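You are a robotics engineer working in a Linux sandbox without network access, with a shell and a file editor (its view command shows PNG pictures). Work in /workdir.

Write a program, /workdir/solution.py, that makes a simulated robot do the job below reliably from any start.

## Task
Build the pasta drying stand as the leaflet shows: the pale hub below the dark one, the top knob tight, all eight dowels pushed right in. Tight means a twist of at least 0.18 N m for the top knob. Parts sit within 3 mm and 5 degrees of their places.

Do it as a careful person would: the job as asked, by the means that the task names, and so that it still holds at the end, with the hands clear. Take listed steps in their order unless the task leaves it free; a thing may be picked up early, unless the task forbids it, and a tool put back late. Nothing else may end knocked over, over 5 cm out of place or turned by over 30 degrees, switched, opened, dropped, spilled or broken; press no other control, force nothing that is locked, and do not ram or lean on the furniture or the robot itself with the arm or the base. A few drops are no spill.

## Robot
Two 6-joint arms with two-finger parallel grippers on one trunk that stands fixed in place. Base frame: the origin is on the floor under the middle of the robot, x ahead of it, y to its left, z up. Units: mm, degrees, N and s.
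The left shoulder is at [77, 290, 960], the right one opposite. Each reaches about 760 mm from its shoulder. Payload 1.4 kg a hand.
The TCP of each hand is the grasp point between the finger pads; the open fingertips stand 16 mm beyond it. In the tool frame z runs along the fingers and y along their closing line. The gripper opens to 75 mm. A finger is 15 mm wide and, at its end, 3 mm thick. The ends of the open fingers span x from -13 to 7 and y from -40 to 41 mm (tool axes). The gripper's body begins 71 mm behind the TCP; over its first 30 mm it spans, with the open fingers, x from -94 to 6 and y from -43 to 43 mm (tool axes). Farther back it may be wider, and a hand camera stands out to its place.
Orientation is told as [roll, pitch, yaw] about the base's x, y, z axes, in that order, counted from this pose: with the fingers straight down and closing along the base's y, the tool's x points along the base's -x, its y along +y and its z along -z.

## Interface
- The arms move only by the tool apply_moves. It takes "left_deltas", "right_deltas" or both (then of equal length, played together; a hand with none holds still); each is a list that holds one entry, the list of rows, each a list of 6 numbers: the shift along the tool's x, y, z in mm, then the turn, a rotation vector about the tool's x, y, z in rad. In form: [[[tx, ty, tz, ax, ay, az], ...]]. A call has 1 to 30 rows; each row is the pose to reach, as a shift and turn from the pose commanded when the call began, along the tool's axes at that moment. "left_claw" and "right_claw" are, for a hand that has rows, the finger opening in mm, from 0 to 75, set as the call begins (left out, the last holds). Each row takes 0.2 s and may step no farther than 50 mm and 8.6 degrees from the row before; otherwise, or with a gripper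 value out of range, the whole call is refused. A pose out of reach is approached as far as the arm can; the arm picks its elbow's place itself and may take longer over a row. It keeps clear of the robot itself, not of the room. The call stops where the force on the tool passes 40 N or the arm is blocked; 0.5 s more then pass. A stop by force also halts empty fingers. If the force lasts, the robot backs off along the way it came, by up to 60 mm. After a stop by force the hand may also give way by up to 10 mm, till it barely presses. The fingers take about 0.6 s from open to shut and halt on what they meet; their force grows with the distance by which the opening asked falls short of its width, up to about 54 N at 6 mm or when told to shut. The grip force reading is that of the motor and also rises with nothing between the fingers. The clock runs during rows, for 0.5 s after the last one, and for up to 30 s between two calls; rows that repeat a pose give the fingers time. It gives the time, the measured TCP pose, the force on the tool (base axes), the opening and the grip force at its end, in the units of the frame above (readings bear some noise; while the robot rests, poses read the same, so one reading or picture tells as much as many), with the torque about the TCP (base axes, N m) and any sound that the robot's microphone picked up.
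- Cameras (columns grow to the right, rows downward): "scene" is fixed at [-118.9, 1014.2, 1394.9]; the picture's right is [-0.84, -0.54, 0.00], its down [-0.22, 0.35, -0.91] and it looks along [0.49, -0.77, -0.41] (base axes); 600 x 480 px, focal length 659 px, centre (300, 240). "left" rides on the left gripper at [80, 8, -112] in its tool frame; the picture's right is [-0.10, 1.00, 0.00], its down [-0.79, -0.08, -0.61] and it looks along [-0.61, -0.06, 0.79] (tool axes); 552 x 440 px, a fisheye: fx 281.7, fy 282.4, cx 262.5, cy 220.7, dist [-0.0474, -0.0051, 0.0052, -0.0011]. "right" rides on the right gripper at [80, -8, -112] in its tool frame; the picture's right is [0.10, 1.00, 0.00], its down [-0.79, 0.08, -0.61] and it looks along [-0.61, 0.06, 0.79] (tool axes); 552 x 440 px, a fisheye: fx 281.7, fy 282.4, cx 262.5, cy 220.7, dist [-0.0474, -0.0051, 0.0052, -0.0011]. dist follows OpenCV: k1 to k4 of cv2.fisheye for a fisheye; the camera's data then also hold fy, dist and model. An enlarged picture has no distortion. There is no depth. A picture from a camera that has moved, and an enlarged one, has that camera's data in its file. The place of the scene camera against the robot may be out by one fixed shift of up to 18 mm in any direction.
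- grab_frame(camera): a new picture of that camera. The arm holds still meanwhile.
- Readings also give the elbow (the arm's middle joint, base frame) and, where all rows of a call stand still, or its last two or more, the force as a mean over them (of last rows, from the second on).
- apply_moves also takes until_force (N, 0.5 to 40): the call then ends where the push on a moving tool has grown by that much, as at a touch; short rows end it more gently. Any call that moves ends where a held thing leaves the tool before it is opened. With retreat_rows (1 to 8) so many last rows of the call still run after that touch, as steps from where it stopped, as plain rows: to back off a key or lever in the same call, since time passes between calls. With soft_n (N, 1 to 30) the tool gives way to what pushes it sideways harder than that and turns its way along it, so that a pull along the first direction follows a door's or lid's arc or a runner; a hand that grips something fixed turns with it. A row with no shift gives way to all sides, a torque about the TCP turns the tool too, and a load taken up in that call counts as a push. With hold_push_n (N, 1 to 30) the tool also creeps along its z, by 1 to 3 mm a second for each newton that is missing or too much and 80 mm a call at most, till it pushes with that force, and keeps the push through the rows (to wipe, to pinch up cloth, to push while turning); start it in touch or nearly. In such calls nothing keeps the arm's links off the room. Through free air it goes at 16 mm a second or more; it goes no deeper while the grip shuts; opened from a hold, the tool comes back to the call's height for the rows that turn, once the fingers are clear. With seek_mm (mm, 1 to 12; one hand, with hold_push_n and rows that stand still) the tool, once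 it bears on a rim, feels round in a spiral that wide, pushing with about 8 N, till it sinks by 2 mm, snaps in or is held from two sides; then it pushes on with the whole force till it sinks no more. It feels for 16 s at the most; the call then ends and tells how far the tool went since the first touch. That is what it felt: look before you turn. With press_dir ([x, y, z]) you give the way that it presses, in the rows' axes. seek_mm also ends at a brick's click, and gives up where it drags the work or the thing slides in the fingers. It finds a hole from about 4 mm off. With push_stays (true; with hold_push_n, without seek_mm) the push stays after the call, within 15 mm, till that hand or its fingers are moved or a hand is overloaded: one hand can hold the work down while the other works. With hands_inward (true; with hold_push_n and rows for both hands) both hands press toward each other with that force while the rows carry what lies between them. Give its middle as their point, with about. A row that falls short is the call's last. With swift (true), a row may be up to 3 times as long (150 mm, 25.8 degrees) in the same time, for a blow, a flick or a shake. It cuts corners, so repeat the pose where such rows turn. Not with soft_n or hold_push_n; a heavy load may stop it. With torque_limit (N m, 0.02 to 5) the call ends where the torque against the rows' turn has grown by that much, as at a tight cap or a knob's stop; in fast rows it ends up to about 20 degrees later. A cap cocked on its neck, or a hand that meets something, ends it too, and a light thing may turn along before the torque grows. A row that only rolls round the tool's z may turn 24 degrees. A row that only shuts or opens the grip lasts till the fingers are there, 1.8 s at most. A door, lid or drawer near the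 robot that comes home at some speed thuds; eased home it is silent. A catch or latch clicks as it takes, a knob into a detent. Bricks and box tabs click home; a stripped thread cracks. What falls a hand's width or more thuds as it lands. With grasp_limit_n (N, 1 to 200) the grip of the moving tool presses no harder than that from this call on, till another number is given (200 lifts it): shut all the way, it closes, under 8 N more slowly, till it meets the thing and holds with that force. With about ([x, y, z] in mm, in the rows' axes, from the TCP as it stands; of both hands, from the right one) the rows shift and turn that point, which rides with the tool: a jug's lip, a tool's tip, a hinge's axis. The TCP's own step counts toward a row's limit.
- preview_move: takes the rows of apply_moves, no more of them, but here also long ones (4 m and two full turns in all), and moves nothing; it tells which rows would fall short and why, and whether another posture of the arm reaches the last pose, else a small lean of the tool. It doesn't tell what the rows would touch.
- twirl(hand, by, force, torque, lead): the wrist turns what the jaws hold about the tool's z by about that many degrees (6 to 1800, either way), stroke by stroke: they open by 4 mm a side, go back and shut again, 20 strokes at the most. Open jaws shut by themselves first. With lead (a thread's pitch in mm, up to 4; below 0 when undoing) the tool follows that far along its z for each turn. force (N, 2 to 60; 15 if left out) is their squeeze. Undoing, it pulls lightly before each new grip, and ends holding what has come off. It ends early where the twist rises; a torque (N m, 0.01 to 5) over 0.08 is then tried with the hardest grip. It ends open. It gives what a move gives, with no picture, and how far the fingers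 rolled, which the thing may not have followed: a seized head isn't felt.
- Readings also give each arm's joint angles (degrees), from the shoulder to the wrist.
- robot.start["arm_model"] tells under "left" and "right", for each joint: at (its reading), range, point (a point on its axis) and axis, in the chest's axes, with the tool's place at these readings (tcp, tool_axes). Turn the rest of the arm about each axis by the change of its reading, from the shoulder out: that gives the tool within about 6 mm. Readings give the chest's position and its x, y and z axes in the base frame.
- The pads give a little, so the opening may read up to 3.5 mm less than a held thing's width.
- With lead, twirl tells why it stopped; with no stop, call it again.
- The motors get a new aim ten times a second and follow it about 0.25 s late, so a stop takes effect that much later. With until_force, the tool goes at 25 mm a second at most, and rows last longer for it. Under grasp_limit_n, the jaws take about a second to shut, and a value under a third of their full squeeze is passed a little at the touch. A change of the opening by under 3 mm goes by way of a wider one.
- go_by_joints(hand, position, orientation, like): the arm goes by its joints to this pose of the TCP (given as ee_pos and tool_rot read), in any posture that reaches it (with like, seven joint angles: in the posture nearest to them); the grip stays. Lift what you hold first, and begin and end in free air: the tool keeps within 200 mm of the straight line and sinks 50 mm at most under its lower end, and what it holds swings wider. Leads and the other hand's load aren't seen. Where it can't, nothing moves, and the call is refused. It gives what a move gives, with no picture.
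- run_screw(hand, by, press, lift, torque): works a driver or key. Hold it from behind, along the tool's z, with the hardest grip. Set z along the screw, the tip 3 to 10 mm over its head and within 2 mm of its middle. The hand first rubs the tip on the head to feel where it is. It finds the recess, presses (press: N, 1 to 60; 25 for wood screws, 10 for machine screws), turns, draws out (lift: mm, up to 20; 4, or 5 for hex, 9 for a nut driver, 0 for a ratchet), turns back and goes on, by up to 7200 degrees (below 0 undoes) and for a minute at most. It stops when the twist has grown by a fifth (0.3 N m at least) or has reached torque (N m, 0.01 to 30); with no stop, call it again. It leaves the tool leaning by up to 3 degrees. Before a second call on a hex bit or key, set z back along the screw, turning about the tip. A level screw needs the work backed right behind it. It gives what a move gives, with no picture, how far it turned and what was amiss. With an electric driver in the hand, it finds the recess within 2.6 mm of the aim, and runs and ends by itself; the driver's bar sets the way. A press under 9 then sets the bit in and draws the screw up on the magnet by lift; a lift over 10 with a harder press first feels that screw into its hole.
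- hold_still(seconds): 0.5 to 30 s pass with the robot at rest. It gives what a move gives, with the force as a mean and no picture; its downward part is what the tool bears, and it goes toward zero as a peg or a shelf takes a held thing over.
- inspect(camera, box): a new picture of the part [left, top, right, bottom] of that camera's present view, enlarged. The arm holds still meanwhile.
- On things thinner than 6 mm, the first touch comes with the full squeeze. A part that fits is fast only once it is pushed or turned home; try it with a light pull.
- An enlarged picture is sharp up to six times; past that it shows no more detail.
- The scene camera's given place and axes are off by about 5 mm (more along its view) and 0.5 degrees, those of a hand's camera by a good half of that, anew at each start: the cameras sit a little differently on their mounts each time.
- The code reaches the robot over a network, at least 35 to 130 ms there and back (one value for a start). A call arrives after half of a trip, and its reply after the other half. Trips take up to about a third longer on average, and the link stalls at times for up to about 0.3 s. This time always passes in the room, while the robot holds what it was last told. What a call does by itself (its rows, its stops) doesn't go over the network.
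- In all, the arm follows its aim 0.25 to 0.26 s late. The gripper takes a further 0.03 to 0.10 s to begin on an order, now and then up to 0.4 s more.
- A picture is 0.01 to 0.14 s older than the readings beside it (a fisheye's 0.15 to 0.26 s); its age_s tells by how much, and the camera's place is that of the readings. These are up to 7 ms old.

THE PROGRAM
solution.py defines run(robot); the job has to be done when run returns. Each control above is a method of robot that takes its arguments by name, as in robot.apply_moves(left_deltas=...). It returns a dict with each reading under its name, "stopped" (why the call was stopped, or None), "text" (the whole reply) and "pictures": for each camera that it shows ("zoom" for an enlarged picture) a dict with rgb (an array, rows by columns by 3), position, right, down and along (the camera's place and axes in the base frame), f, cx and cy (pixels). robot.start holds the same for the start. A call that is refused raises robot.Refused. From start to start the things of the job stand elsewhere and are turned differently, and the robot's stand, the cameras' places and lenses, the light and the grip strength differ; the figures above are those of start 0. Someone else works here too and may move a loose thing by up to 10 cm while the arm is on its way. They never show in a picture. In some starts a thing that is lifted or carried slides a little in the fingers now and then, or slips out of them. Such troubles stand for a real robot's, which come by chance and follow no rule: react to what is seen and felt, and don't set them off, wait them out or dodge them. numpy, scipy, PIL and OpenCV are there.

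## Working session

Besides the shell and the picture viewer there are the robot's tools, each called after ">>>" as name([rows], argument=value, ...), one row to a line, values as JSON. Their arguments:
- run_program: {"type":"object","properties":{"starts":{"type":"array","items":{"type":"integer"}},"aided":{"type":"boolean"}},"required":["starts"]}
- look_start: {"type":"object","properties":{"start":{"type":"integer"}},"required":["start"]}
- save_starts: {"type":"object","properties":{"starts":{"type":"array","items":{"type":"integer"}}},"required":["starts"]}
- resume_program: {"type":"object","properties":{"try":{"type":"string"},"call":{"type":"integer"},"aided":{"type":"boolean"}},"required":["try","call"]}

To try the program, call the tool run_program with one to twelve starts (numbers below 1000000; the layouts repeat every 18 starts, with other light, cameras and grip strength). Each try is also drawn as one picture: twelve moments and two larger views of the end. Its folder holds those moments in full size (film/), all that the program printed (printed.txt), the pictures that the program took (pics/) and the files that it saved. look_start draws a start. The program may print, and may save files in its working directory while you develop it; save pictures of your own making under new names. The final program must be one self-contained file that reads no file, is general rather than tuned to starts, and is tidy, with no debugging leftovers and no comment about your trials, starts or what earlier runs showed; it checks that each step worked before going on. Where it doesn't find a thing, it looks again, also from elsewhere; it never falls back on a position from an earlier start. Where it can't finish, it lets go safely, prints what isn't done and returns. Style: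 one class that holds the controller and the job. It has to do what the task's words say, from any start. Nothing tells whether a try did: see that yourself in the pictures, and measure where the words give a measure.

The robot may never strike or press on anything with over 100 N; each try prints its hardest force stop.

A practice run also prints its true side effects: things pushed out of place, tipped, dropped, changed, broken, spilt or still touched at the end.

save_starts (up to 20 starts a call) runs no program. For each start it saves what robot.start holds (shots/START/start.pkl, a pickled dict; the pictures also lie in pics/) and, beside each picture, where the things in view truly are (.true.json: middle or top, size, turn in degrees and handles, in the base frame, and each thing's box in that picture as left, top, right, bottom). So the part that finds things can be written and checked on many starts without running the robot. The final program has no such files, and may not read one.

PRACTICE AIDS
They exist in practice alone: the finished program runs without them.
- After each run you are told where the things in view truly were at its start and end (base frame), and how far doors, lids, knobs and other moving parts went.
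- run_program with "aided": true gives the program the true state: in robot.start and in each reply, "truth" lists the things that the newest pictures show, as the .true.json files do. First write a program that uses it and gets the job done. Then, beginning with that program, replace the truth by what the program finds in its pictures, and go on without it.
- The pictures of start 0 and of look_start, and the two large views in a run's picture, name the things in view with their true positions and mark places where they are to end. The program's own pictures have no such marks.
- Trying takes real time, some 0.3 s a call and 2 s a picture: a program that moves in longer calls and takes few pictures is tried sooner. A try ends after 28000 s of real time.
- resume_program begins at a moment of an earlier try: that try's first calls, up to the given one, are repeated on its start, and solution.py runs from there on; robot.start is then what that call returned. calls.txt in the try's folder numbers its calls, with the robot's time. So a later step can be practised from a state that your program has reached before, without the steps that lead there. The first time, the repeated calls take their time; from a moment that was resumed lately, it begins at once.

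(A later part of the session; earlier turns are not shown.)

```bash
cd /workdir; cat src/d_sense.py
```

```text
from c_vision import *


# ---------------------------------------------------------------- the parts and their places

# How each kind of part lies on the table: colour, pose, heights at which its footprint is solid, its symmetry about
# the vertical and the turns about its own axis that its footprint leaves open.
LYING = {
    "knob": ("red", EYE, (18, 28), 1, (0,)),
    "spacer": ("green", shift(z=20), (2, 38), 1, range(0, 90, 15)),
    "disc": ("white", shift(z=5), (2, 8), 1, range(0, 90, 15)),
    "dark": ("dark", shift(z=14), (2, 26), 1, range(0, 90, 15)),
    "block": ("wood", shift(z=15), (2, 28), 90, (0,)),
    "post": ("wood", shift(-125, 0, 13) @ rot("y", 90), (8, 19), 360, (0,)),
    "foot": ("wood", shift(z=15), (2, 14), 180, (0, 180)),
    "cross": ("wood", shift(z=15), (16, 28), 180, (0,)),
    "pale": ("wood", shift(z=14), (2, 26), 1, range(0, 90, 15)),
    "dowel": ("wood", shift(z=17) @ rot("y", 90), (17,), 180, (0,)),
}
# The same for parts that have fallen over.
FALLEN = {
    "spacer": ("green", shift(z=15.8) @ rot("y", 90), (12, 20), 180, range(0, 90, 15)),
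    "dark": ("dark", shift(z=28) @ rot("y", 90), (18, 38), 180, (0, 45)),
    "pale": ("wood", shift(z=28) @ rot("y", 90), (18, 38), 180, (0, 45)),
    "dowel": ("wood", shift(z=5) @ rot("y", 90), (5,), 180, (0,)),
}
ROD_IN_BLOCK = shift(z=63)
# Where a hand stands to look over the table: x, y and z, its heading and its tilt.
OUTLOOKS = [(290, 380, 1000, 8, 5), (300, 150, 1000, -15, 5), (420, 150, 1050, -10, 22), (420, 380, 1050, 5, 22),
            (400, 30, 1030, -35, 22), (500, 260, 1000, 0, 30), (330, 500, 1000, 30, 8), (230, 260, 1000, -10, 0),
            (480, 470, 980, 25, 30), (500, 80, 1000, -25, 35), (330, -10, 1000, -45, 10), (380, 280, 1020, 0, 12)]


class GiveUp(Exception):
    """The job cannot go on."""


class Blocked(Exception):
    """A step has met trouble, and may be tried again."""


class Senses:
    def __init__(self, robot):
        self.robot, self.belief, self.things, self.fixtures = robot, Belief(), [], [Body("trunk")]
        self.left, self.right = self.arms = Arm("left"), Arm("right")
        for arm in self.arms:
            self.belief.enlist(arm, arm.first_doubt())
            self.belief.enlist(arm.camera, spread(2.5, 0.4))
        self.blue, self.paper = np.zeros((2, len(MAP_X), len(MAP_Y)), np.uint8)
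        self.moved, self.last_seen, self.sightings, self.setbacks, self.tries = False, {}, [], 0, 0
        self.table, self.site, self.mating, self.feeder, self.tight = None, None, None, None, False
        self.read(robot.start)
        for arm in self.arms:
            arm.camera.local = inv(arm.reading) @ camera_pose(robot.start["pictures"][arm.name])

    # ------------------------------------------------------------ what is known

    def read(self, reply):
        self.reply = reply
        for arm in self.arms:
            turn = Rotation.from_euler("xyz", reply[arm.name + "_tool_rot"], degrees=True).as_matrix()
            reading = pose(turn, reply[arm.name + "_ee_pos"]) @ DOWN
            joints, told = inverse(arm.name, reading), np.delete(reply[arm.name + "_joint angles"], 2)
            self.belief.follow(arm, reading, joints if np.abs(joints - told).max() < 1 else told)
            arm.width = reply[arm.name + "_gripper_width"]
            for finger, side in zip(arm.fingers, (1, -1)):
                finger.local = shift(y=side * arm.width / 2)
        return reply

    def other(self, arm):
        return self.right if arm is self.left else self.left

    def named(self, name):
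        return [thing for thing in self.things if thing.name == name]

    def one(self, name):
        return next(iter(self.named(name)), None)

    def riders(self, body):
        """A body and the things that ride on it."""
        return [thing for thing in self.things if body in thing.chain()]

    def lacking(self, name):
        return len(self.named(name)) < (8 if name == "dowel" else 1)

    def forget(self, body):
        self.last_seen[body.name] = body.world[:3, 3]
        self.things = [thing for thing in self.things if body not in thing.chain()]
        self.fixtures = [fixture for fixture in self.fixtures if body not in fixture.chain()]

    def blockers(self):
        return self.things + self.left.parts + self.right.parts

    @staticmethod
    def extent(*bodies):
        return np.vstack([carry(body.world, corners) for body in bodies for corners in body.shape.corners])

    def loosen_on_table(self, thing, mm, degrees):
        middle = shift(*self.extent(thing).mean(0))
        self.belief.loosen(thing, spread((mm, mm, 0.6 if thing.name == "dowel" else 0.1), (0.1, 0.1, degrees)),
                           inv(thing.world) @ middle)

    # ------------------------------------------------------------ seeing

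    def steady(self):
        """Lets the arms come to rest, since a picture is older than the readings."""
        if self.moved:
            self.moved = False
            self.read(self.robot.hold_still(seconds=0.5))

    def wide_view(self, arm):
        self.steady()
        picture = self.robot.grab_frame(camera=arm.name)["pictures"][arm.name]
        arm.lens = View(picture, arm.camera)
        gains = arm.lens.white_balance()
        if gains is not None and not arm.balanced:
            arm.gains, arm.balanced = gains / gains[1], True
        return View(picture, arm.camera, arm.gains * (1.0 if gains is None else gains[1]))

    def close_view(self, arm, points, margin=12):
        """An enlarged picture round some points, or None if they are out of sight."""
        self.steady()
        seen = carry(inv(arm.camera.world), points)
        pixels = arm.lens.project(seen)
        pixels = pixels[arm.lens.contains(pixels) & (seen[:, 2] > 10)]
        if not len(pixels):
            return None
        half = np.clip(np.ptp(pixels, axis=0).max() / 2 + margin, 40, 170)
        middle = np.clip((pixels.min(0) + pixels.max(0)) / 2, half, arm.lens.size - half)
        box = np.r_[middle - half, middle + half].astype(int).tolist()
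        picture = self.robot.inspect(camera=arm.name, box=box)["pictures"]["zoom"]
        return View(picture, arm.camera, arm.gains)

    def track(self, views, bodies):
        """Fits bodies to the views, leaving out what is not where it should be. Gives the bodies met and missed."""
        for view in views:
            self.belief.unsettle(view.camera.parent, 0.03)
        blockers, saved, self.sightings = self.blockers(), self.belief.save(), []
        shown = [(v, b) for v in views for b in bodies if (v.edges(b, blockers, 100)[4] == 0).sum() > 8]
        pairs = shown
        while pairs:
            self.belief.align(pairs, blockers)
            self.sightings = self.belief.fit(pairs, blockers, (5, 3.5, 2.2, 1.4, 1))
            marks = {(s.view, s.body): min(s.share(), s.weakest() + 0.1) for s in self.sightings}
            worst = min(marks.values(), default=0)
            pairs = [pair for pair, mark in marks.items() if mark > min(worst + 0.2, 0.42)]
            if worst > 0.42:
                break
            self.belief.load(saved)
        met = {body for _, body in pairs}
        self.note("track", views, met, {body for _, body in shown} - met)
        return met, {body for _, body in shown} - met

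    def sideways_doubt(self, body, arm):
        middle = carry(inv(arm.camera.world), self.extent(body).mean(0))
        return self.belief.doubt(body, arm.camera, inv(body.world) @ arm.camera.world @ shift(*middle))[:2].max()

    def observe(self, arms, points, main, others=()):
        """Looks closely at the bodies round some points, after a wide view if the main ones are in doubt."""
        for arm in arms:
            if max(self.sideways_doubt(body, arm) for body in main) > 2:
                self.track([self.wide_view(arm)], self.things)
        views = [view for arm in arms if (view := self.close_view(arm, points))]
        return self.track(views, list(dict.fromkeys([*main, *others])))[0]

    # ------------------------------------------------------------ finding things

    def look_around(self, arm, names=()):
        """Takes a wide view, brings the things in it up to date and searches it for the named ones."""
        view = self.wide_view(arm)
        missed = self.track([view], self.things)[1]
        for thing in [thing for thing in self.things if thing in missed and thing.parent is None]:
            if thing.name == "block" or len(self.riders(thing)) == 1:
                self.question(arm, view, thing)
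        self.discover(arm, view, names)
        return view

    def question(self, arm, view, thing):
        """Searches anew for a thing that was missed; it stays as it was unless it is found or plainly gone."""
        known, count, bare = (self.things, self.fixtures), len(self.named(thing.name)), view.bare(thing, self.blockers())
        self.forget(thing)
        self.discover(arm, view, [thing.name])
        self.note("question", thing.name, thing.world[:2, 3], "bare", bare, "found", len(self.named(thing.name)) >= count)
        if not bare and len(self.named(thing.name)) < count:
            self.things, self.fixtures = known

    def discover(self, arm, view, names):
        """Searches a view for parts that are not known yet."""
        for ways in (LYING, FALLEN) if self.setbacks else (LYING,):
            for name in [name for name in ways if name in names]:
                colour, rest, heights, symmetry, _ = ways[name]
                tried = np.zeros(self.blue.shape, np.float32)
                while self.lacking(name):
                    taken = sum((footprint(thing.shape, thing.world) for thing in self.things
                                 if self.extent(thing)[:, 2].min() < TABLE + 20), tried)
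                    skip = cv2.dilate(taken, np.ones((5, 5))) > 0
                    found = False
                    for place in view.spot(SHAPES[name], colour, rest, heights, range(0, symmetry, 5), skip):
                        tried += footprint(SHAPES[name], place)
                        found |= self.lacking(name) and self.identify(arm, view, name, place, ways)
                    if not found:
                        break

    def identify(self, arm, view, name, place, ways):
        """Tries which part, turned which way, best explains the picture at a place, and adds it if one does."""
        with_rod = name == "block" and self.lacking("rod")
        corners = self.extent(Body(name, place), *[Body("rod", place @ ROD_IN_BLOCK)] * with_rod)
        covered = np.any([part.shape.hides(carry(back := inv(part.world), corners), carry(back, arm.camera.world[:3, 3]), 3)
                          for part in arm.parts], 0)
        if not view.contains(view.pixels(corners), 5).all() or covered.mean() > 0.1:
            return False
        if view.on_table(Body(name, place), arm.parts) < 0.2:
            return False
        if name in ("pale", "block", "dark"):
            top = view.sample(view.pixels(carry(place, np.c_[polygon(19, 12), np.full(12, 14)]))[:, None])
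            if (np.median(top[..., 1]) < 72) != (name == "dark"):
                return False
        if with_rod:
            grip = view.pixels(carry(place @ ROD_IN_BLOCK, np.transpose(grid(range(-15, 16, 5), range(-15, 16, 5), 50))))
            if likeness(view.sample(grip[:, None]), INDEX["blue"]).max() < 0.3:
                return False
        view, saved, results = self.close_view(arm, corners), self.belief.save(), []
        for rival in ("foot", "cross") if name in ("foot", "cross") else (name,):
            for turn in ways[rival][4]:
                body = self.belief.enlist(Body(rival, place @ rot("z", turn)), np.zeros(6))
                self.loosen_on_table(body, 30, 10)
                group = [body] + [self.belief.enlist(Body("rod", ROD_IN_BLOCK, body), spread(0.5, 1.5))
                                  for _ in range(with_rod)]
                blockers = self.blockers() + group
                seen = self.belief.fit([(view, b) for b in group], blockers, (9, 7, 5, 3, 2, 1.3))
                if len(seen) == len(group):
                    alone = view.on_table(body, blockers) > 0.35 and seen[0].count > 0.65 * len(view.edges(body, [])[0])
                    good = alone and seen[0].weakest() > 0.5 and min(s.share() for s in seen) > 0.65
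                    results.append((seen[0].share() + 0.5 * seen[0].share(2), good, group, self.belief.save(), seen))
                self.belief.load(saved)
        if not results:
            return False
        mark, good, group, fitted, self.sightings = max(results, key=lambda result: result[0])
        self.note("identify", name, place[:2, 3].round(), group[0].name, good, np.sort([r[0] for r in results])[::-1][:3], view)
        if not good or not self.lacking(group[0].name):
            return False
        self.belief.load(fitted)
        self.things, self.last_seen[group[0].name] = self.things + group, place[:3, 3]
        if name == "dowel" and ways is LYING:
            self.fixtures = self.fixtures + [Body("rails", parent=group[0])]
        return True

    def chart(self, view):
        """Notes where a view shows the table, and where paper."""
        rgb, inside = view.from_above(TABLE)
        self.blue |= cv2.morphologyEx((inside & (likeness(rgb, INDEX["table"]) > 0.5)).astype(np.uint8),
                                      cv2.MORPH_OPEN, np.ones((7, 7)))
        self.paper |= inside & (likeness(rgb, INDEX["white"]) > 0.3)

    def finish_chart(self):
        """Works out the table's outline, and sets up what stands on it as paper, the leaflet, as an obstacle."""
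        _, labels, stats, _ = cv2.connectedComponentsWithStats(self.blue)
        outline = cv2.convexHull(cv2.findNonZero((labels == stats[1:, 4].argmax() + 1).astype(np.uint8)))
        cells = outline[:, 0, ::-1] * CELL + [MAP_X[0], MAP_Y[0]]
        self.table = Shape("table").solid(cells, -1000, 1000)
        paper = self.paper & ~self.blue & cv2.fillConvexPoly(np.zeros_like(self.blue), outline, 1)
        paper = cv2.morphologyEx(cv2.dilate(paper, np.ones((5, 5))), cv2.MORPH_OPEN, np.ones((29, 29)))
        for contour in cv2.findContours(paper, cv2.RETR_EXTERNAL, cv2.CHAIN_APPROX_SIMPLE)[0]:
            self.fixtures.append(leaflet := Body("leaflet"))
            leaflet.shape = Shape("white").solid(contour[:, 0, ::-1] * CELL + [MAP_X[0], MAP_Y[0]], TABLE, TABLE + 320)

    def note(self, *words):
        pass
```

```bash
cd /workdir; cat src/e_move.py
```

```text
from d_sense import *

FRICTION = np.array([0.27, 1.05, 0.35, 0.4, 0.5, 0.38])
SCATTER = np.array([0.1, 0.22, 0.22, 0.12, 0.12, 0.1])
SAG = np.array([0, 0.15, 0.1, 0, 0, 0])
STIFFNESS = np.array([80.0, 80.0, 80.0, 10.0, 10.0, 10.0])
WEIGHTS = {"foot": 2.0, "cross": 2.0, "post": 0.9, "pale": 0.4, "dark": 0.4}
LEVERS = np.array([8.0, 8.0, 7.0, 4.5, 3.5, 2.0])
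LINK_BALLS = {1: [[0, 0, z, 50] for z in (200, 264)],
              2: [[x, 0, 60, 46] for x in (50, 115, 180, 245)],
              3: [[40, 0, 30, 46], [74, 0, 45, 42]]}
UP = np.array([0.0, 0.0, 1.0])


class Motion(Senses):

    # ------------------------------------------------------------ room

    def load(self, arm):
        """Balls, in the tool's axes, that fill what rides in a hand."""
        return [np.c_[carry(inv(arm.world) @ thing.world, thing.shape.balls[:, :3]), thing.shape.balls[:, 3]]
                for thing in self.riders(arm)]

    def balls(self, arm, q, width, load=()):
        """Centres and radii of balls that fill an arm at each of the joint angles q."""
        hand = np.vstack([SHAPES["finger+"].balls + [0, width / 2, 0, 0], SHAPES["finger-"].balls - [0, width / 2, 0, 0],
                          SHAPES["palm"].balls + [0, 0, 0, 3], *load])
        frames = links(arm.name, q)
        groups = [(arm.true_pose(q), hand)] + [(frames[i], np.array(balls)) for i, balls in LINK_BALLS.items()]
        return (np.concatenate([carry(frame, balls[:, :3]) for frame, balls in groups], -2),
                np.concatenate([balls[:, 3] for _, balls in groups]))

    def clearance(self, arm, q, width, load=(), ignore=(), floor=TABLE, other_at=None):
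        """How far (up to 40 mm) an arm keeps from the table, the things and the other arm at each of q."""
        centres, radii = self.balls(arm, q, width, load)
        gaps = np.minimum(centres[..., 2] - np.where(radii < 8, floor, TABLE) - radii, 40.0)
        radii = np.broadcast_to(radii, gaps.shape)
        low, high = centres - radii[..., None] - 40, centres + radii[..., None] + 40
        for thing in self.things + self.fixtures:
            if thing not in ignore and arm not in thing.chain():
                corners = self.extent(thing)
                near = ((high > corners.min(0)) & (low < corners.max(0))).all(-1)
                if near.any():
                    distance = thing.shape.distance(carry(inv(thing.world), centres[near]))
                    gaps[near] = np.minimum(gaps[near], distance - radii[near])
        other = self.other(arm)
        if other not in ignore:
            points, sizes = self.balls(other, other.joints if other_at is None else other_at, other.width)
            near = ((high > points.min(0) - 65) & (low < points.max(0) + 65)).all(-1)
            distance = (cdist(centres[near], points) - sizes).min(-1, initial=99.0)
            gaps[near] = np.minimum(gaps[near], distance - radii[near] - 14)
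        return gaps.min(-1)

    def route(self, arm, goal, margin):
        """Joint angles from the present ones to the goal between which the arm and its load pass freely."""
        start, load, random = arm.joints, self.load(arm), np.random.default_rng(0)
        ends = self.clearance(arm, np.array([start, goal]), arm.width, load)

        def free(a, b):
            q = np.linspace(a, b, int(np.abs(b - a) @ LEVERS / 12) + 2)
            gone = np.linalg.norm((q[:, None] - [start, goal]) * LEVERS, axis=-1)
            return (self.clearance(arm, q, arm.width, load) >= np.minimum((ends - 1.5 + 0.15 * gone).min(1), margin)).all()

        if free(start, goal):
            return np.array([start, goal])
        around = np.array([start, goal, (start + goal) / 2, arm.rest])[random.integers(4, size=500)]
        raised = shift(*random.normal([0, 0, 60], 60, (500, 3)).T) @ forward(arm.name, around)
        up, back = grid((0, 40, 90), (0, 40, 90))
        backed = shift(z=up[1:]) @ forward(arm.name, np.array([[start], [goal]])) @ shift(z=-back[1:])
        vias = np.vstack([inverse(arm.name, np.vstack([*backed, raised[:250]])), arm.rest,
                          around[250:] + random.normal(0, 1, (250, 6)) * 130 / LEVERS])
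        vias = vias[leeway(vias) > 2]
        nodes = np.vstack([start, goal, vias[self.clearance(arm, vias, arm.width, load) > margin + 3]])
        cost, passed = cdist(nodes * LEVERS, nodes * LEVERS) + 120, set()
        for _ in range(600):
            total, before = dijkstra(cost, indices=1, return_predecessors=True)
            if np.isinf(total[0]):
                break
            path = [0]
            while path[-1] != 1:
                path.append(before[path[-1]])
            for a, b in set(itertools.pairwise(path)) - passed:
                if not free(nodes[a], nodes[b]):
                    cost[a, b] = cost[b, a] = np.inf
                    break
                passed.add((a, b))
            else:
                return nodes[path]
        return None

    # ------------------------------------------------------------ moving

    def aims(self, arm, q, force=np.zeros(3), at=np.zeros(3)):
        """What to command so that the soft joints stand at q, bear their load and push with a force at a tool point."""
        frames = links(arm.name, q)
        axes, origins = joint_axes(arm.name, frames), np.stack([f[..., :3, 3] for f in frames[:6]], -2)
        pushes = [(at, force)]
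        if arm.held:
            pushes.append((carry(arm.held.local, arm.held.shape.balls[:, :3].mean(0)), WEIGHTS.get(arm.held.name, 0.15) * UP))
        torque = sum(dot(np.cross(carry(frames[-1], point)[..., None, :] - origins, push[..., None, :]), axes)
                     for point, push in pushes)
        return q - SAG + np.degrees(torque / 1000 / STIFFNESS)

    def play(self, arm, aims, claw=None, partner=None, **options):
        """Sends the motors through joint angles, a row for each; `partner` holds those of the other arm."""
        arms, aims = ([arm], [aims]) if partner is None else ([arm, self.other(arm)], [aims, partner])
        aims = np.stack([np.vstack([a.command, rows]) for a, rows in zip(arms, aims)], 1)
        aims = np.clip(aims, JOINT_LOW + 0.3, JOINT_HIGH - 0.3)
        poses = np.stack([forward(a.name, aims[:, i]) for i, a in enumerate(arms)], 1)
        mm, degrees = apart(poses[:-1], poses[1:])
        splits = np.maximum(mm / 47, degrees / 8.2).max(1).astype(int) + 1
        aims = np.vstack([np.linspace(a, b, n + 1)[1:] for a, b, n in zip(aims, aims[1:], splits)])
        if claw is not None:
            options[arm.name + "_claw"], arm.gripping = float(claw), claw == 0
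        for rows in np.array_split(aims, (len(aims) + 29) // 30):
            deltas = {a.name + "_deltas": [twist(inv(forward(a.name, a.command)) @ forward(a.name, rows[:, i])).tolist()]
                      for i, a in enumerate(arms)}
            reply = self.read(self.robot.apply_moves(**deltas, **options))
            self.moved = True
            for i, a in enumerate(arms):
                a.command = a.joints if reply["stopped"] else rows[-1, i]
            self.note("play", arm, len(rows), options)
            if reply["stopped"] or "out of reach" in reply["text"]:
                self.left.in_step = self.right.in_step = False
                raise Blocked(reply["stopped"] or "out of reach")

    def fall_in_step(self, arm):
        """Makes the commanded pose known again."""
        if not arm.in_step:
            q = np.clip(self.aims(arm, arm.joints), JOINT_LOW + 1.5, JOINT_HIGH - 1.5)
            aim = forward(arm.name, q)
            turn = Rotation.from_matrix((aim @ DOWN)[:3, :3]).as_euler("xyz", degrees=True)
            self.read(self.robot.go_by_joints(hand=arm.name, position=aim[:3, 3].tolist(), orientation=turn.tolist()))
            arm.command, arm.in_step = q, True

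    @staticmethod
    def paced(arm, q, pace):
        """Joint angles along a fine path, with steps up to `pace` mm and a gentle start and end."""
        poses = forward(arm.name, q)
        mm, degrees = apart(poses[:-1], poses[1:])
        gone = np.r_[0, np.cumsum(np.max([mm, 5.5 * degrees, 4 * np.abs(np.diff(q, axis=0)).max(1)], 0) + 1e-6)]
        for count in itertools.count(1):
            steps = np.minimum(np.minimum(np.arange(1, count + 1), np.arange(count, 0, -1)) * 12.0, pace)
            if steps.sum() >= gone[-1]:
                at = np.cumsum(steps) / steps.sum() * gone[-1]
                return np.transpose([np.interp(at, gone, joint) for joint in q.T])

    def reach(self, arm, tools):
        q = arm.joints_for(tools)
        if (leeway(q) < 0.3).any():
            raise Blocked("out of reach")
        return q

    def travel(self, arm, goal, claw=None):
        """Takes an arm through free air to joint angles."""
        self.fall_in_step(arm)
        for margin, pace in ((22, 42), (11, 24)):
            if np.isfinite(goal).all() and (route := self.route(arm, goal, margin)) is not None:
                path = [self.paced(arm, np.linspace(a, b, 40), pace) for a, b in itertools.pairwise(route)]
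                return self.play(arm, self.aims(arm, np.vstack(path)), claw)
        raise Blocked("no free way")

    def park(self, arm):
        """Takes an empty arm out of the way."""
        places = np.array([arm.outlook(270, y, 990, 0, 10) for y in (380, 450, 520)])
        goal = places[self.clearance(arm, places, arm.width).round().argmax()]
        if np.abs(goal - arm.joints).max() > 3:
            self.travel(arm, goal)

    def follow(self, arm, tools, pace=20, force=np.zeros(3), **options):
        """Takes the tool along a fine path, the motors leading by what friction takes; the fingers go first."""
        q = self.paced(arm, self.reach(arm, tools), pace)
        lead = np.clip(np.diff(np.vstack([arm.joints, q]), axis=0) / 0.15, -1, 1) * FRICTION * 0.9
        aims = self.aims(arm, q, force)
        wait = [arm.command] * (2 if "claw" in options else 0)
        self.play(arm, np.vstack([*wait, aims + lead, aims[-1] + lead[-1] / 2]), **options)

    def slide(self, arm, tool, pace=20, **options):
        self.follow(arm, between(arm.world, tool, np.linspace(0, 1, 21)), pace, **options)

    def withdraw(self, arm, distance=40.0):
        """Takes an open hand off what it held, by the way that leaves it most room."""
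        up, tilt, back = grid((0, 0.5, 1), (0, -10, 10), (1, 0.6, 0))
        goals = shift(z=up * distance) @ arm.world @ rot("y", tilt) @ shift(z=-back * distance)
        q = arm.joints_for(between(arm.world, goals[:, None], np.linspace(0.2, 1, 5)))
        reached = np.flatnonzero((leeway(q) > 0.5).all(1))
        if len(reached):
            gaps = np.minimum(self.clearance(arm, q[reached], arm.width), [4, 6, 8, 12, 16])
            merit = gaps.sum(1) + 3 * gaps.min(1) - (up + np.abs(tilt) / 10 - back)[reached]
            self.slide(arm, goals[reached[merit.argmax()]], 25)

    def settle(self, arm, tool, at=EYE, within=1.0, rounds=3):
        """Brings a frame on the tool to where it is at a pose close by, with the joints that are worth moving."""
        for _ in range(rounds):
            off = twist(inv(arm.world @ at) @ tool @ at) / spread(1, 0.6)
            if np.linalg.norm(off) < within:
                return
            slopes = adjoint(inv(at)) @ joint_slopes(arm.name, arm.joints) / spread(1, 0.6)[:, None]
            chosen = np.transpose(grid(*[(0, 1)] * 6))[:, None] * slopes
            steps = np.linalg.pinv(chosen) @ off
            step = steps[(np.square(steps @ slopes.T - off).sum(1) + np.square(chosen * SCATTER).sum((1, 2))).argmin()]
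            way, goal = np.sign(step.round(3)), arm.joints + step
            if not way.any():
                return
            lead = (way > 0).astype(int), np.arange(6)
            self.play(arm, self.aims(arm, goal) + way * FRICTION * arm.drag[lead] * np.array([[1], [1], [0]]))
            arm.drag[lead] = np.clip(arm.drag[lead] + 0.6 * way * (goal - arm.joints) / FRICTION, 0.2, 1.8)

    def press(self, arm, tools, forces, at, shake=1.4, partner=None):
        """Leads the tool through poses while it pushes with forces at a tool point, shaking its joints free."""
        aims = self.aims(arm, self.reach(arm, tools), forces, at)
        beat = np.r_[0.6, (-1.0) ** np.arange(1, len(aims) - 1), 0][:, None]
        self.play(arm, aims + shake * beat * FRICTION * [1, 1, -1, -1, 1, 1], partner=partner)

    def relax(self, arm):
        """Takes all push off an arm where it stands."""
        self.play(arm, np.linspace(arm.command, self.aims(arm, arm.joints), 3)[1:])

    def grip(self, arm, width, force=200):
        self.play(arm, [arm.command], width, grasp_limit_n=force)
```

```bash
cd /workdir; cat src/f_plan.py
```

```text
from e_move import *


def grips(middle, tilts, best_tilt, depths=(6,), headings=range(0, 360, 15), places=(0,), best_place=0, rolls=(0,), rise=0):
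    """Tool poses in a part's axes round the middle of the pinch, and how little each is liked."""
    tilt, depth, heading, place, roll = grid(tilts, depths, headings, places, rolls)
    tools = middle @ shift(z=rise * np.abs(roll)) @ rot("x", roll) @ rot("z", heading) @ shift(place) @ pointing(0, tilt)
    return tools @ shift(z=-depth), (np.abs(np.abs(place) - best_place) / 30 + np.abs(tilt - best_tilt) / 20
                                     + (depth - depths[0]) / 5 + np.abs(roll) * (0.02 + rise / 3))


def turns(step):
    return rot("z", np.arange(0.0, 360, step))


TILTS, LENGTHWISE = (15, 20, 25, 30, 35, 40, 45, 60, 75, 90), (0, 180)
BAR_GRIPS = grips(shift(z=1), (-15, 0, 15, 30, 40, 50), 0, (5,), LENGTHWISE,
                  [side * place for side in (1, -1) for place in (36, 48, 62, 80, 100, 118)], 36, range(-20, 21, 10), 0.4)
GRIPS = {
    "foot": BAR_GRIPS,
    "cross": BAR_GRIPS,
    "post": grips(shift(z=80) @ rot("y", -90) @ shift(z=1), range(-30, 1, 5), -15, (5,), LENGTHWISE, range(-25, 66, 10), 15),
    "rod": grips(shift(z=50), range(0, 91, 15), 15, (4,)),
    "pale": grips(shift(z=1), TILTS, 35, headings=range(0, 360, 45)),
    "dark": grips(shift(z=1), TILTS, 30, headings=range(0, 360, 45)),
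    "spacer": grips(EYE, TILTS, 30, (4,)),
    "disc": grips(shift(z=2.5), TILTS, 30, (13,)),
    "knob": grips(shift(z=23), TILTS, 40),
    "dowel": grips(rot("y", -90), (16, 24, 32, 40), 32, (7, 10, 14), LENGTHWISE, (-12, 0), 12, range(-40, 41, 5)),
}
WIDTHS = {"foot": 44, "cross": 44, "post": 26, "rod": 16, "pale": 56, "dark": 56, "spacer": 31.5, "disc": 47, "knob": 34,
          "dowel": 10}
FINGERTIPS = np.transpose(grid((-3, 6.4), (-1, 1), 16))
HOVER = 45.0

# Where each part goes: the part that takes it, its possible poses there, where it enters and how far it slides in.
SEATS = {
    "cross": ("foot", rot("z", 90) @ turns(180), shift(z=15), 30.0),
    "post": ("foot", shift(z=15) @ turns(90), shift(z=15), 28.5),
    "rod": ("foot", shift(105, 0, 60.3) @ turns(15), shift(105, 0, 15), 24.7),
    "pale": ("post", shift(z=174) @ turns(90), shift(z=265), 105.0),
    "spacer": ("post", shift(z=208) @ turns(90), shift(z=265), 77.0),
    "dark": ("post", shift(z=242) @ turns(90), shift(z=265), 37.0),
    "disc": ("post", shift(z=261) @ turns(90), shift(z=265), 9.0),
    "knob": ("post", shift(z=266) @ turns(15), shift(z=279.5), 13.5),
}
# The hand's body meets the post's top before the pale hub is down, so the hub slides the rest by itself.
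LET_GO_HEIGHT = {"pale": 35.0}
HOLES = {hub: rot("z", phase) @ turns(90) @ shift(28) @ rot("y", 90) for hub, phase in (("pale", 45), ("dark", 0))}
HOLE_DEPTH = 17.8


class Planner(Motion):

    # ------------------------------------------------------------ choosing grips and poses

    @staticmethod
    def opening(thing):
        return min(WIDTHS[thing.name] + 22, 75)

    def rate(self, arm, tools, width, ignore, least=1.0):
        """A cost for each row of tool poses; infinite if one of them is out of reach or touches something."""
        q = arm.joints_for(tools)
        room, cost = leeway(q).min(-1), np.full(tools.shape[:-3], np.inf)
        ok = (room > 2.5) & (carry(tools, FINGERTIPS * [1, width / 2 + 2, 1])[..., 2].min((-1, -2)) > TABLE - 0.5)
        if ok.any():
            gap = self.clearance(arm, q[ok], width, ignore=ignore, floor=TABLE - 8).min(-1)
            cost[ok] = np.where(gap > least, 6 / room[ok] + 4 / np.maximum(gap, 0.5), np.inf)
        return cost

    def picks(self, arm, thing):
        """The best grips by which an arm can lift a thing, with their costs."""
        if arm.held is thing:
            return inv(thing.local)[None], np.zeros(1)
        tools, cost = GRIPS[thing.name]
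        lifted = shift(z=np.array([0, 20, HOVER])) @ (thing.world @ tools)[:, None]
        cost = cost + self.rate(arm, lifted, self.opening(thing), (thing, self.other(arm)))
        best = np.argsort(cost)[:min(np.isfinite(cost).sum(), 70)]
        return tools[best], cost[best]

    def transfer(self, thing, seats, ways, liking=0.0):
        """The cost, arm, grip and seat that are best for taking a thing to one of some seats by way of poses off it."""
        best = np.inf, None, None, None
        for arm in [arm for arm in self.arms if arm.held is thing] or self.arms:
            tools, cost = self.picks(arm, thing)
            if len(tools) and len(seats) and cost[0] < best[0]:
                placing = seats[:, None] @ ways @ tools[:, None, None]
                cost = cost[:, None] + liking + self.rate(arm, placing, self.opening(thing) - 8, (thing, self.other(arm)))
                i, j = np.unravel_index(cost.argmin(), cost.shape)
                if cost[i, j] < best[0]:
                    best = cost[i, j], arm, tools[i], j
        return best

    def fitting(self, name):
        """The best transfer of a part into its seat."""
        host, seats, _, depth = SEATS[name]
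        ways = shift(z=np.array([LET_GO_HEIGHT.get(name, 0), depth, depth + 35]))
        if name == "knob":
            ways = ways @ rot("z", np.array([-70, 0, 0]))
        return self.transfer(self.one(name), self.one(host).world @ seats, ways)

    def setting_down(self, thing, places, liking=0.0):
        """The best transfer of a thing to one of some places on the table."""
        return self.transfer(thing, places, inv(places[0]) @ shift(z=np.array([0, HOVER])) @ places[0], liking)

    def room(self, shape, places, bodies):
        """How far a shape keeps from each of some bodies at each of some places."""
        centres, radii = carry(places, shape.balls[:, :3]), shape.balls[:, 3]
        return np.array([(body.shape.distance(carry(inv(body.world), centres)) - radii).min(-1) for body in bodies])

    def loose_things(self, *but):
        return [thing for thing in self.things if thing.parent is None and thing.name not in ("block", "dowel", *but)]

    def standing_things(self):
        """What must not be moved."""
        return self.fixtures + [thing for thing in self.things if thing.chain()[-1].name in ("block", "dowel")]

    def choose_site(self):
        """A pose for the foot bar at which both arms can work on the stand and turn it round."""
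        foot, loose = self.one("foot"), self.loose_things("foot")
        x, y, yaw = grid(np.arange(280, 521, 15), np.arange(-210, 211, 15), np.arange(0, 180, 15))
        sites = np.vstack([foot.world[None], shift(x, y, TABLE + 15) @ rot("z", yaw)])
        middle = sites[:, :3, 3]
        turner = min(self.arms, key=lambda arm: apart(arm.root, self.one("knob").world)[0])
        near, far = (np.linalg.norm((middle - arm.root[:3, 3])[:, :2], axis=1) for arm in (turner, self.other(turner)))
        free = np.min([body.shape.distance(carry(inv(body.world), middle)) for body in self.standing_things()], 0)
        inside = -self.table.distance(middle)
        ok = (near < 515) & (far < 580) & (free > 140) & (inside > 95)
        cost = (np.abs(near - 395) / 60) ** 2 + (np.abs(far - 450) / 90) ** 2 + np.maximum(175 - free, 0) / 15
        cost += np.maximum(135 - inside, 0) / 20 + 0.6 * (np.arange(len(sites)) > 0)
        sites, cost = sites[ok], cost[ok]
        across = self.room(SHAPES["cross"], sites @ rot("z", 90), loose)
        across[loose.index(self.one("cross"))] = 99
        gaps = np.minimum(self.room(SHAPES["foot"], sites, loose), across)
        cost += np.where(gaps < 16, 3.5, np.maximum(45 - gaps, 0) / 25).sum(0)
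        best = np.inf, None
        for i in np.argsort(cost)[:12]:
            in_way = [thing for thing, gap in zip(loose, gaps[:, i]) if gap < 16]
            for site in sites[i] @ turns(180):
                if cost[i] < best[0] - 0.5:
                    best = min(best, (cost[i] + self.rehearse(site, in_way), site), key=lambda choice: choice[0])
        self.note("site", best[0], best[1] if best[1] is None else twist(best[1])[[0, 1, 5]] / spread(1, 1)[[0, 1, 5]])
        if best[1] is None:
            raise GiveUp("there is no room for the stand")
        return best[1]

    def rehearse(self, site, gone):
        """How much more than usual the first steps would cost with the foot bar at a site and some things gone."""
        saved, things, foot = self.belief.save(), self.things, self.one("foot")
        self.things = [thing for thing in things if thing not in gone or thing.name in ("cross", "post")]
        costs = [0 if apart(foot.world, site)[1] < 1 > apart(foot.world, site)[0] else self.setting_down(foot, site[None])[0]]
        foot.local = site
        for name in ("cross", "post", "rod"):
            thing = self.one(name)
            costs.append(0 if thing in gone else self.fitting(name)[0])
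            thing.parent, thing.local = foot, SEATS[name][1][0]
        self.belief.load(saved)
        self.things = things
        return np.clip(np.array(costs) - 2, 0, [4, 3, 4, 20]).sum()

    def spare_places(self, thing):
        """Free places on the table, off the stand's site and within easy reach, and how little each is liked."""
        lying = (FALLEN if thing.parent is None and abs(thing.world[2, 2]) < 0.5 and thing.name in FALLEN else LYING)
        rest = lying[thing.name][1]
        x, y, yaw = grid(np.arange(270, 561, 24), np.arange(-480, 481, 24), np.arange(0, 360, 30))
        places = shift(x, y, TABLE) @ rot("z", yaw) @ rest
        reach = np.min([np.hypot(x - arm.root[0, 3], y - arm.root[1, 3]) for arm in self.arms], 0)
        mm, degrees = apart(thing.world, places)
        cost = np.abs(reach - 380) / 80 + mm / 250 + (np.abs(yaw - 180) / -60 + 3 if thing.name == "post" else degrees / 120)
        best = np.argsort(cost)[:3000]
        places, cost = places[best], cost[best]
        others = [body for body in self.things + self.fixtures if body is not thing]
        if self.site is not None:
            others += [Body("foot", self.site), Body("cross", self.site @ rot("z", 90))]
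        gap = np.minimum(self.room(thing.shape, places, others).min(0),
                         10 - self.table.distance(carry(places, thing.shape.balls[:, :3])).max(-1))
        cost = np.where(gap > 22, cost + np.maximum(60 - gap, 0) / 15, np.inf)
        best = np.argsort(cost)[:min(np.isfinite(cost).sum(), 240)][::3]
        return places[best], cost[best]

    def lookouts(self, arm, points, shun, other_at):
        """Joint angles, best first, from which an arm sees points well, if possible not along the direction `shun`."""
        target = points.mean(0)
        yaw, tilt, roll, side, back = grid(range(-135, 136, 15), range(0, 91, 15), (-30, 0, 30), (0, 30), (110, 150, 210))
        q = inverse(arm.name, shift(*target) @ pointing(yaw, tilt, roll) @ shift(-side - 15, 0, -back))
        q = q[leeway(q) > 6]
        q = q[self.clearance(arm, q, 75) > 28]
        q = q[self.clearance(arm, q, 75, ignore=self.things, other_at=other_at) > 24]
        eyes = carry(arm.true_pose(q), arm.camera.local[:3, 3])
        cost = np.linalg.norm(eyes - target, axis=1) / 100 + np.abs(q - arm.joints) @ LEVERS / 1500
        cost += np.abs(angle(eyes - target, UP) - 55) / 30 + 3 * np.abs(unit(eyes - target) @ unit(shun))
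        for body in self.blockers():
            if arm not in body.chain() and len(eyes):
                back = inv(body.world)
                for point in carry(back, points):
                    cost += 4 / len(points) * body.shape.hides(carry(back, eyes), point)
        return q[np.argsort(cost)]

    def round_knob(self, arm, headings, tilt):
        """Tool poses that pinch the knob on the stand, at headings counted from the way from the arm's shoulder."""
        x, y, z = self.one("knob").world[:3, 3]
        ahead = np.degrees(np.arctan2(y - arm.root[1, 3], x - arm.root[0, 3]))
        return shift(x, y, z + 23) @ pointing(ahead + np.asarray(headings, float), tilt) @ shift(z=-6)

    def knob_stroke(self, arm):
        """The tilt, and the first and the last heading, of the widest clockwise stroke that an arm has on the knob."""
        headings, strokes = np.arange(0, 51, 5), []
        for tilt in (38, 44, 32):
            tools = self.round_knob(arm, np.array([headings, -headings]), tilt)[..., None, :, :]
            free = np.isfinite(self.rate(arm, tools, 50, self.riders(self.one("post"))))
            free &= leeway(arm.joints_for(tools))[..., 0] > 4
            first, last = 5 * (free.cumprod(1).sum(1) - 1)
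            strokes.append((tilt, first, -last))
        tilt, first, last = max(strokes, key=lambda stroke: stroke[1] - stroke[2])
        if first - last < 20:
            raise Blocked("no room to turn the knob")
        return tilt, first, last

    def dowel_seat(self, arm, hub, tool, turn=0.0):
        """The cost, mouth and seat of the hub's empty hole that suits a grip best, were the stand turned by an angle."""
        taken = [dowel.local[:3, 3] for dowel in self.named("dowel") if dowel.parent is hub]
        mouths = np.array([mouth for mouth in HOLES[hub.name] if all(angle(mouth[:3, 3], at) > 45 for at in taken)])
        hole, roll = grid(range(len(mouths)), np.arange(0, 360, 10))
        seats, flip = mouths[hole] @ shift(z=80 - HOLE_DEPTH) @ rot("z", roll), rot("x", 180 * (tool[2, 2] > 0))
        tools = hub.world @ rot("z", turn) @ seats[:, None] @ shift(z=np.array([0, 20, 48])) @ flip @ tool
        holder = self.other(arm)
        cost = self.rate(arm, tools, 20, [holder, *self.named("dowel")] if turn else [holder, arm.held], 4)
        cost += np.abs(np.degrees(np.arcsin(tools[:, 0, 2, 1]))) / 60 + 9 * (tools[:, 0, 2, 2] > 0)
        ok = np.isfinite(cost)
        if ok.any():
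            gap = self.clearance(arm, arm.joints_for(tools[ok, 0]), 20, ignore=self.things, other_at=self.knob_hold(holder))
            cost[ok] += np.where(gap > 14, (40 - gap) / 30, np.inf)
        best = cost.argmin()
        return cost[best], mouths[hole[best]], seats[best] @ flip

    def knob_hold(self, arm):
        """The joint angles at which an arm holds the stand steady by its knob."""
        return arm.joints_for(self.round_knob(arm, 8 * SIDE[arm.name], 36))
```

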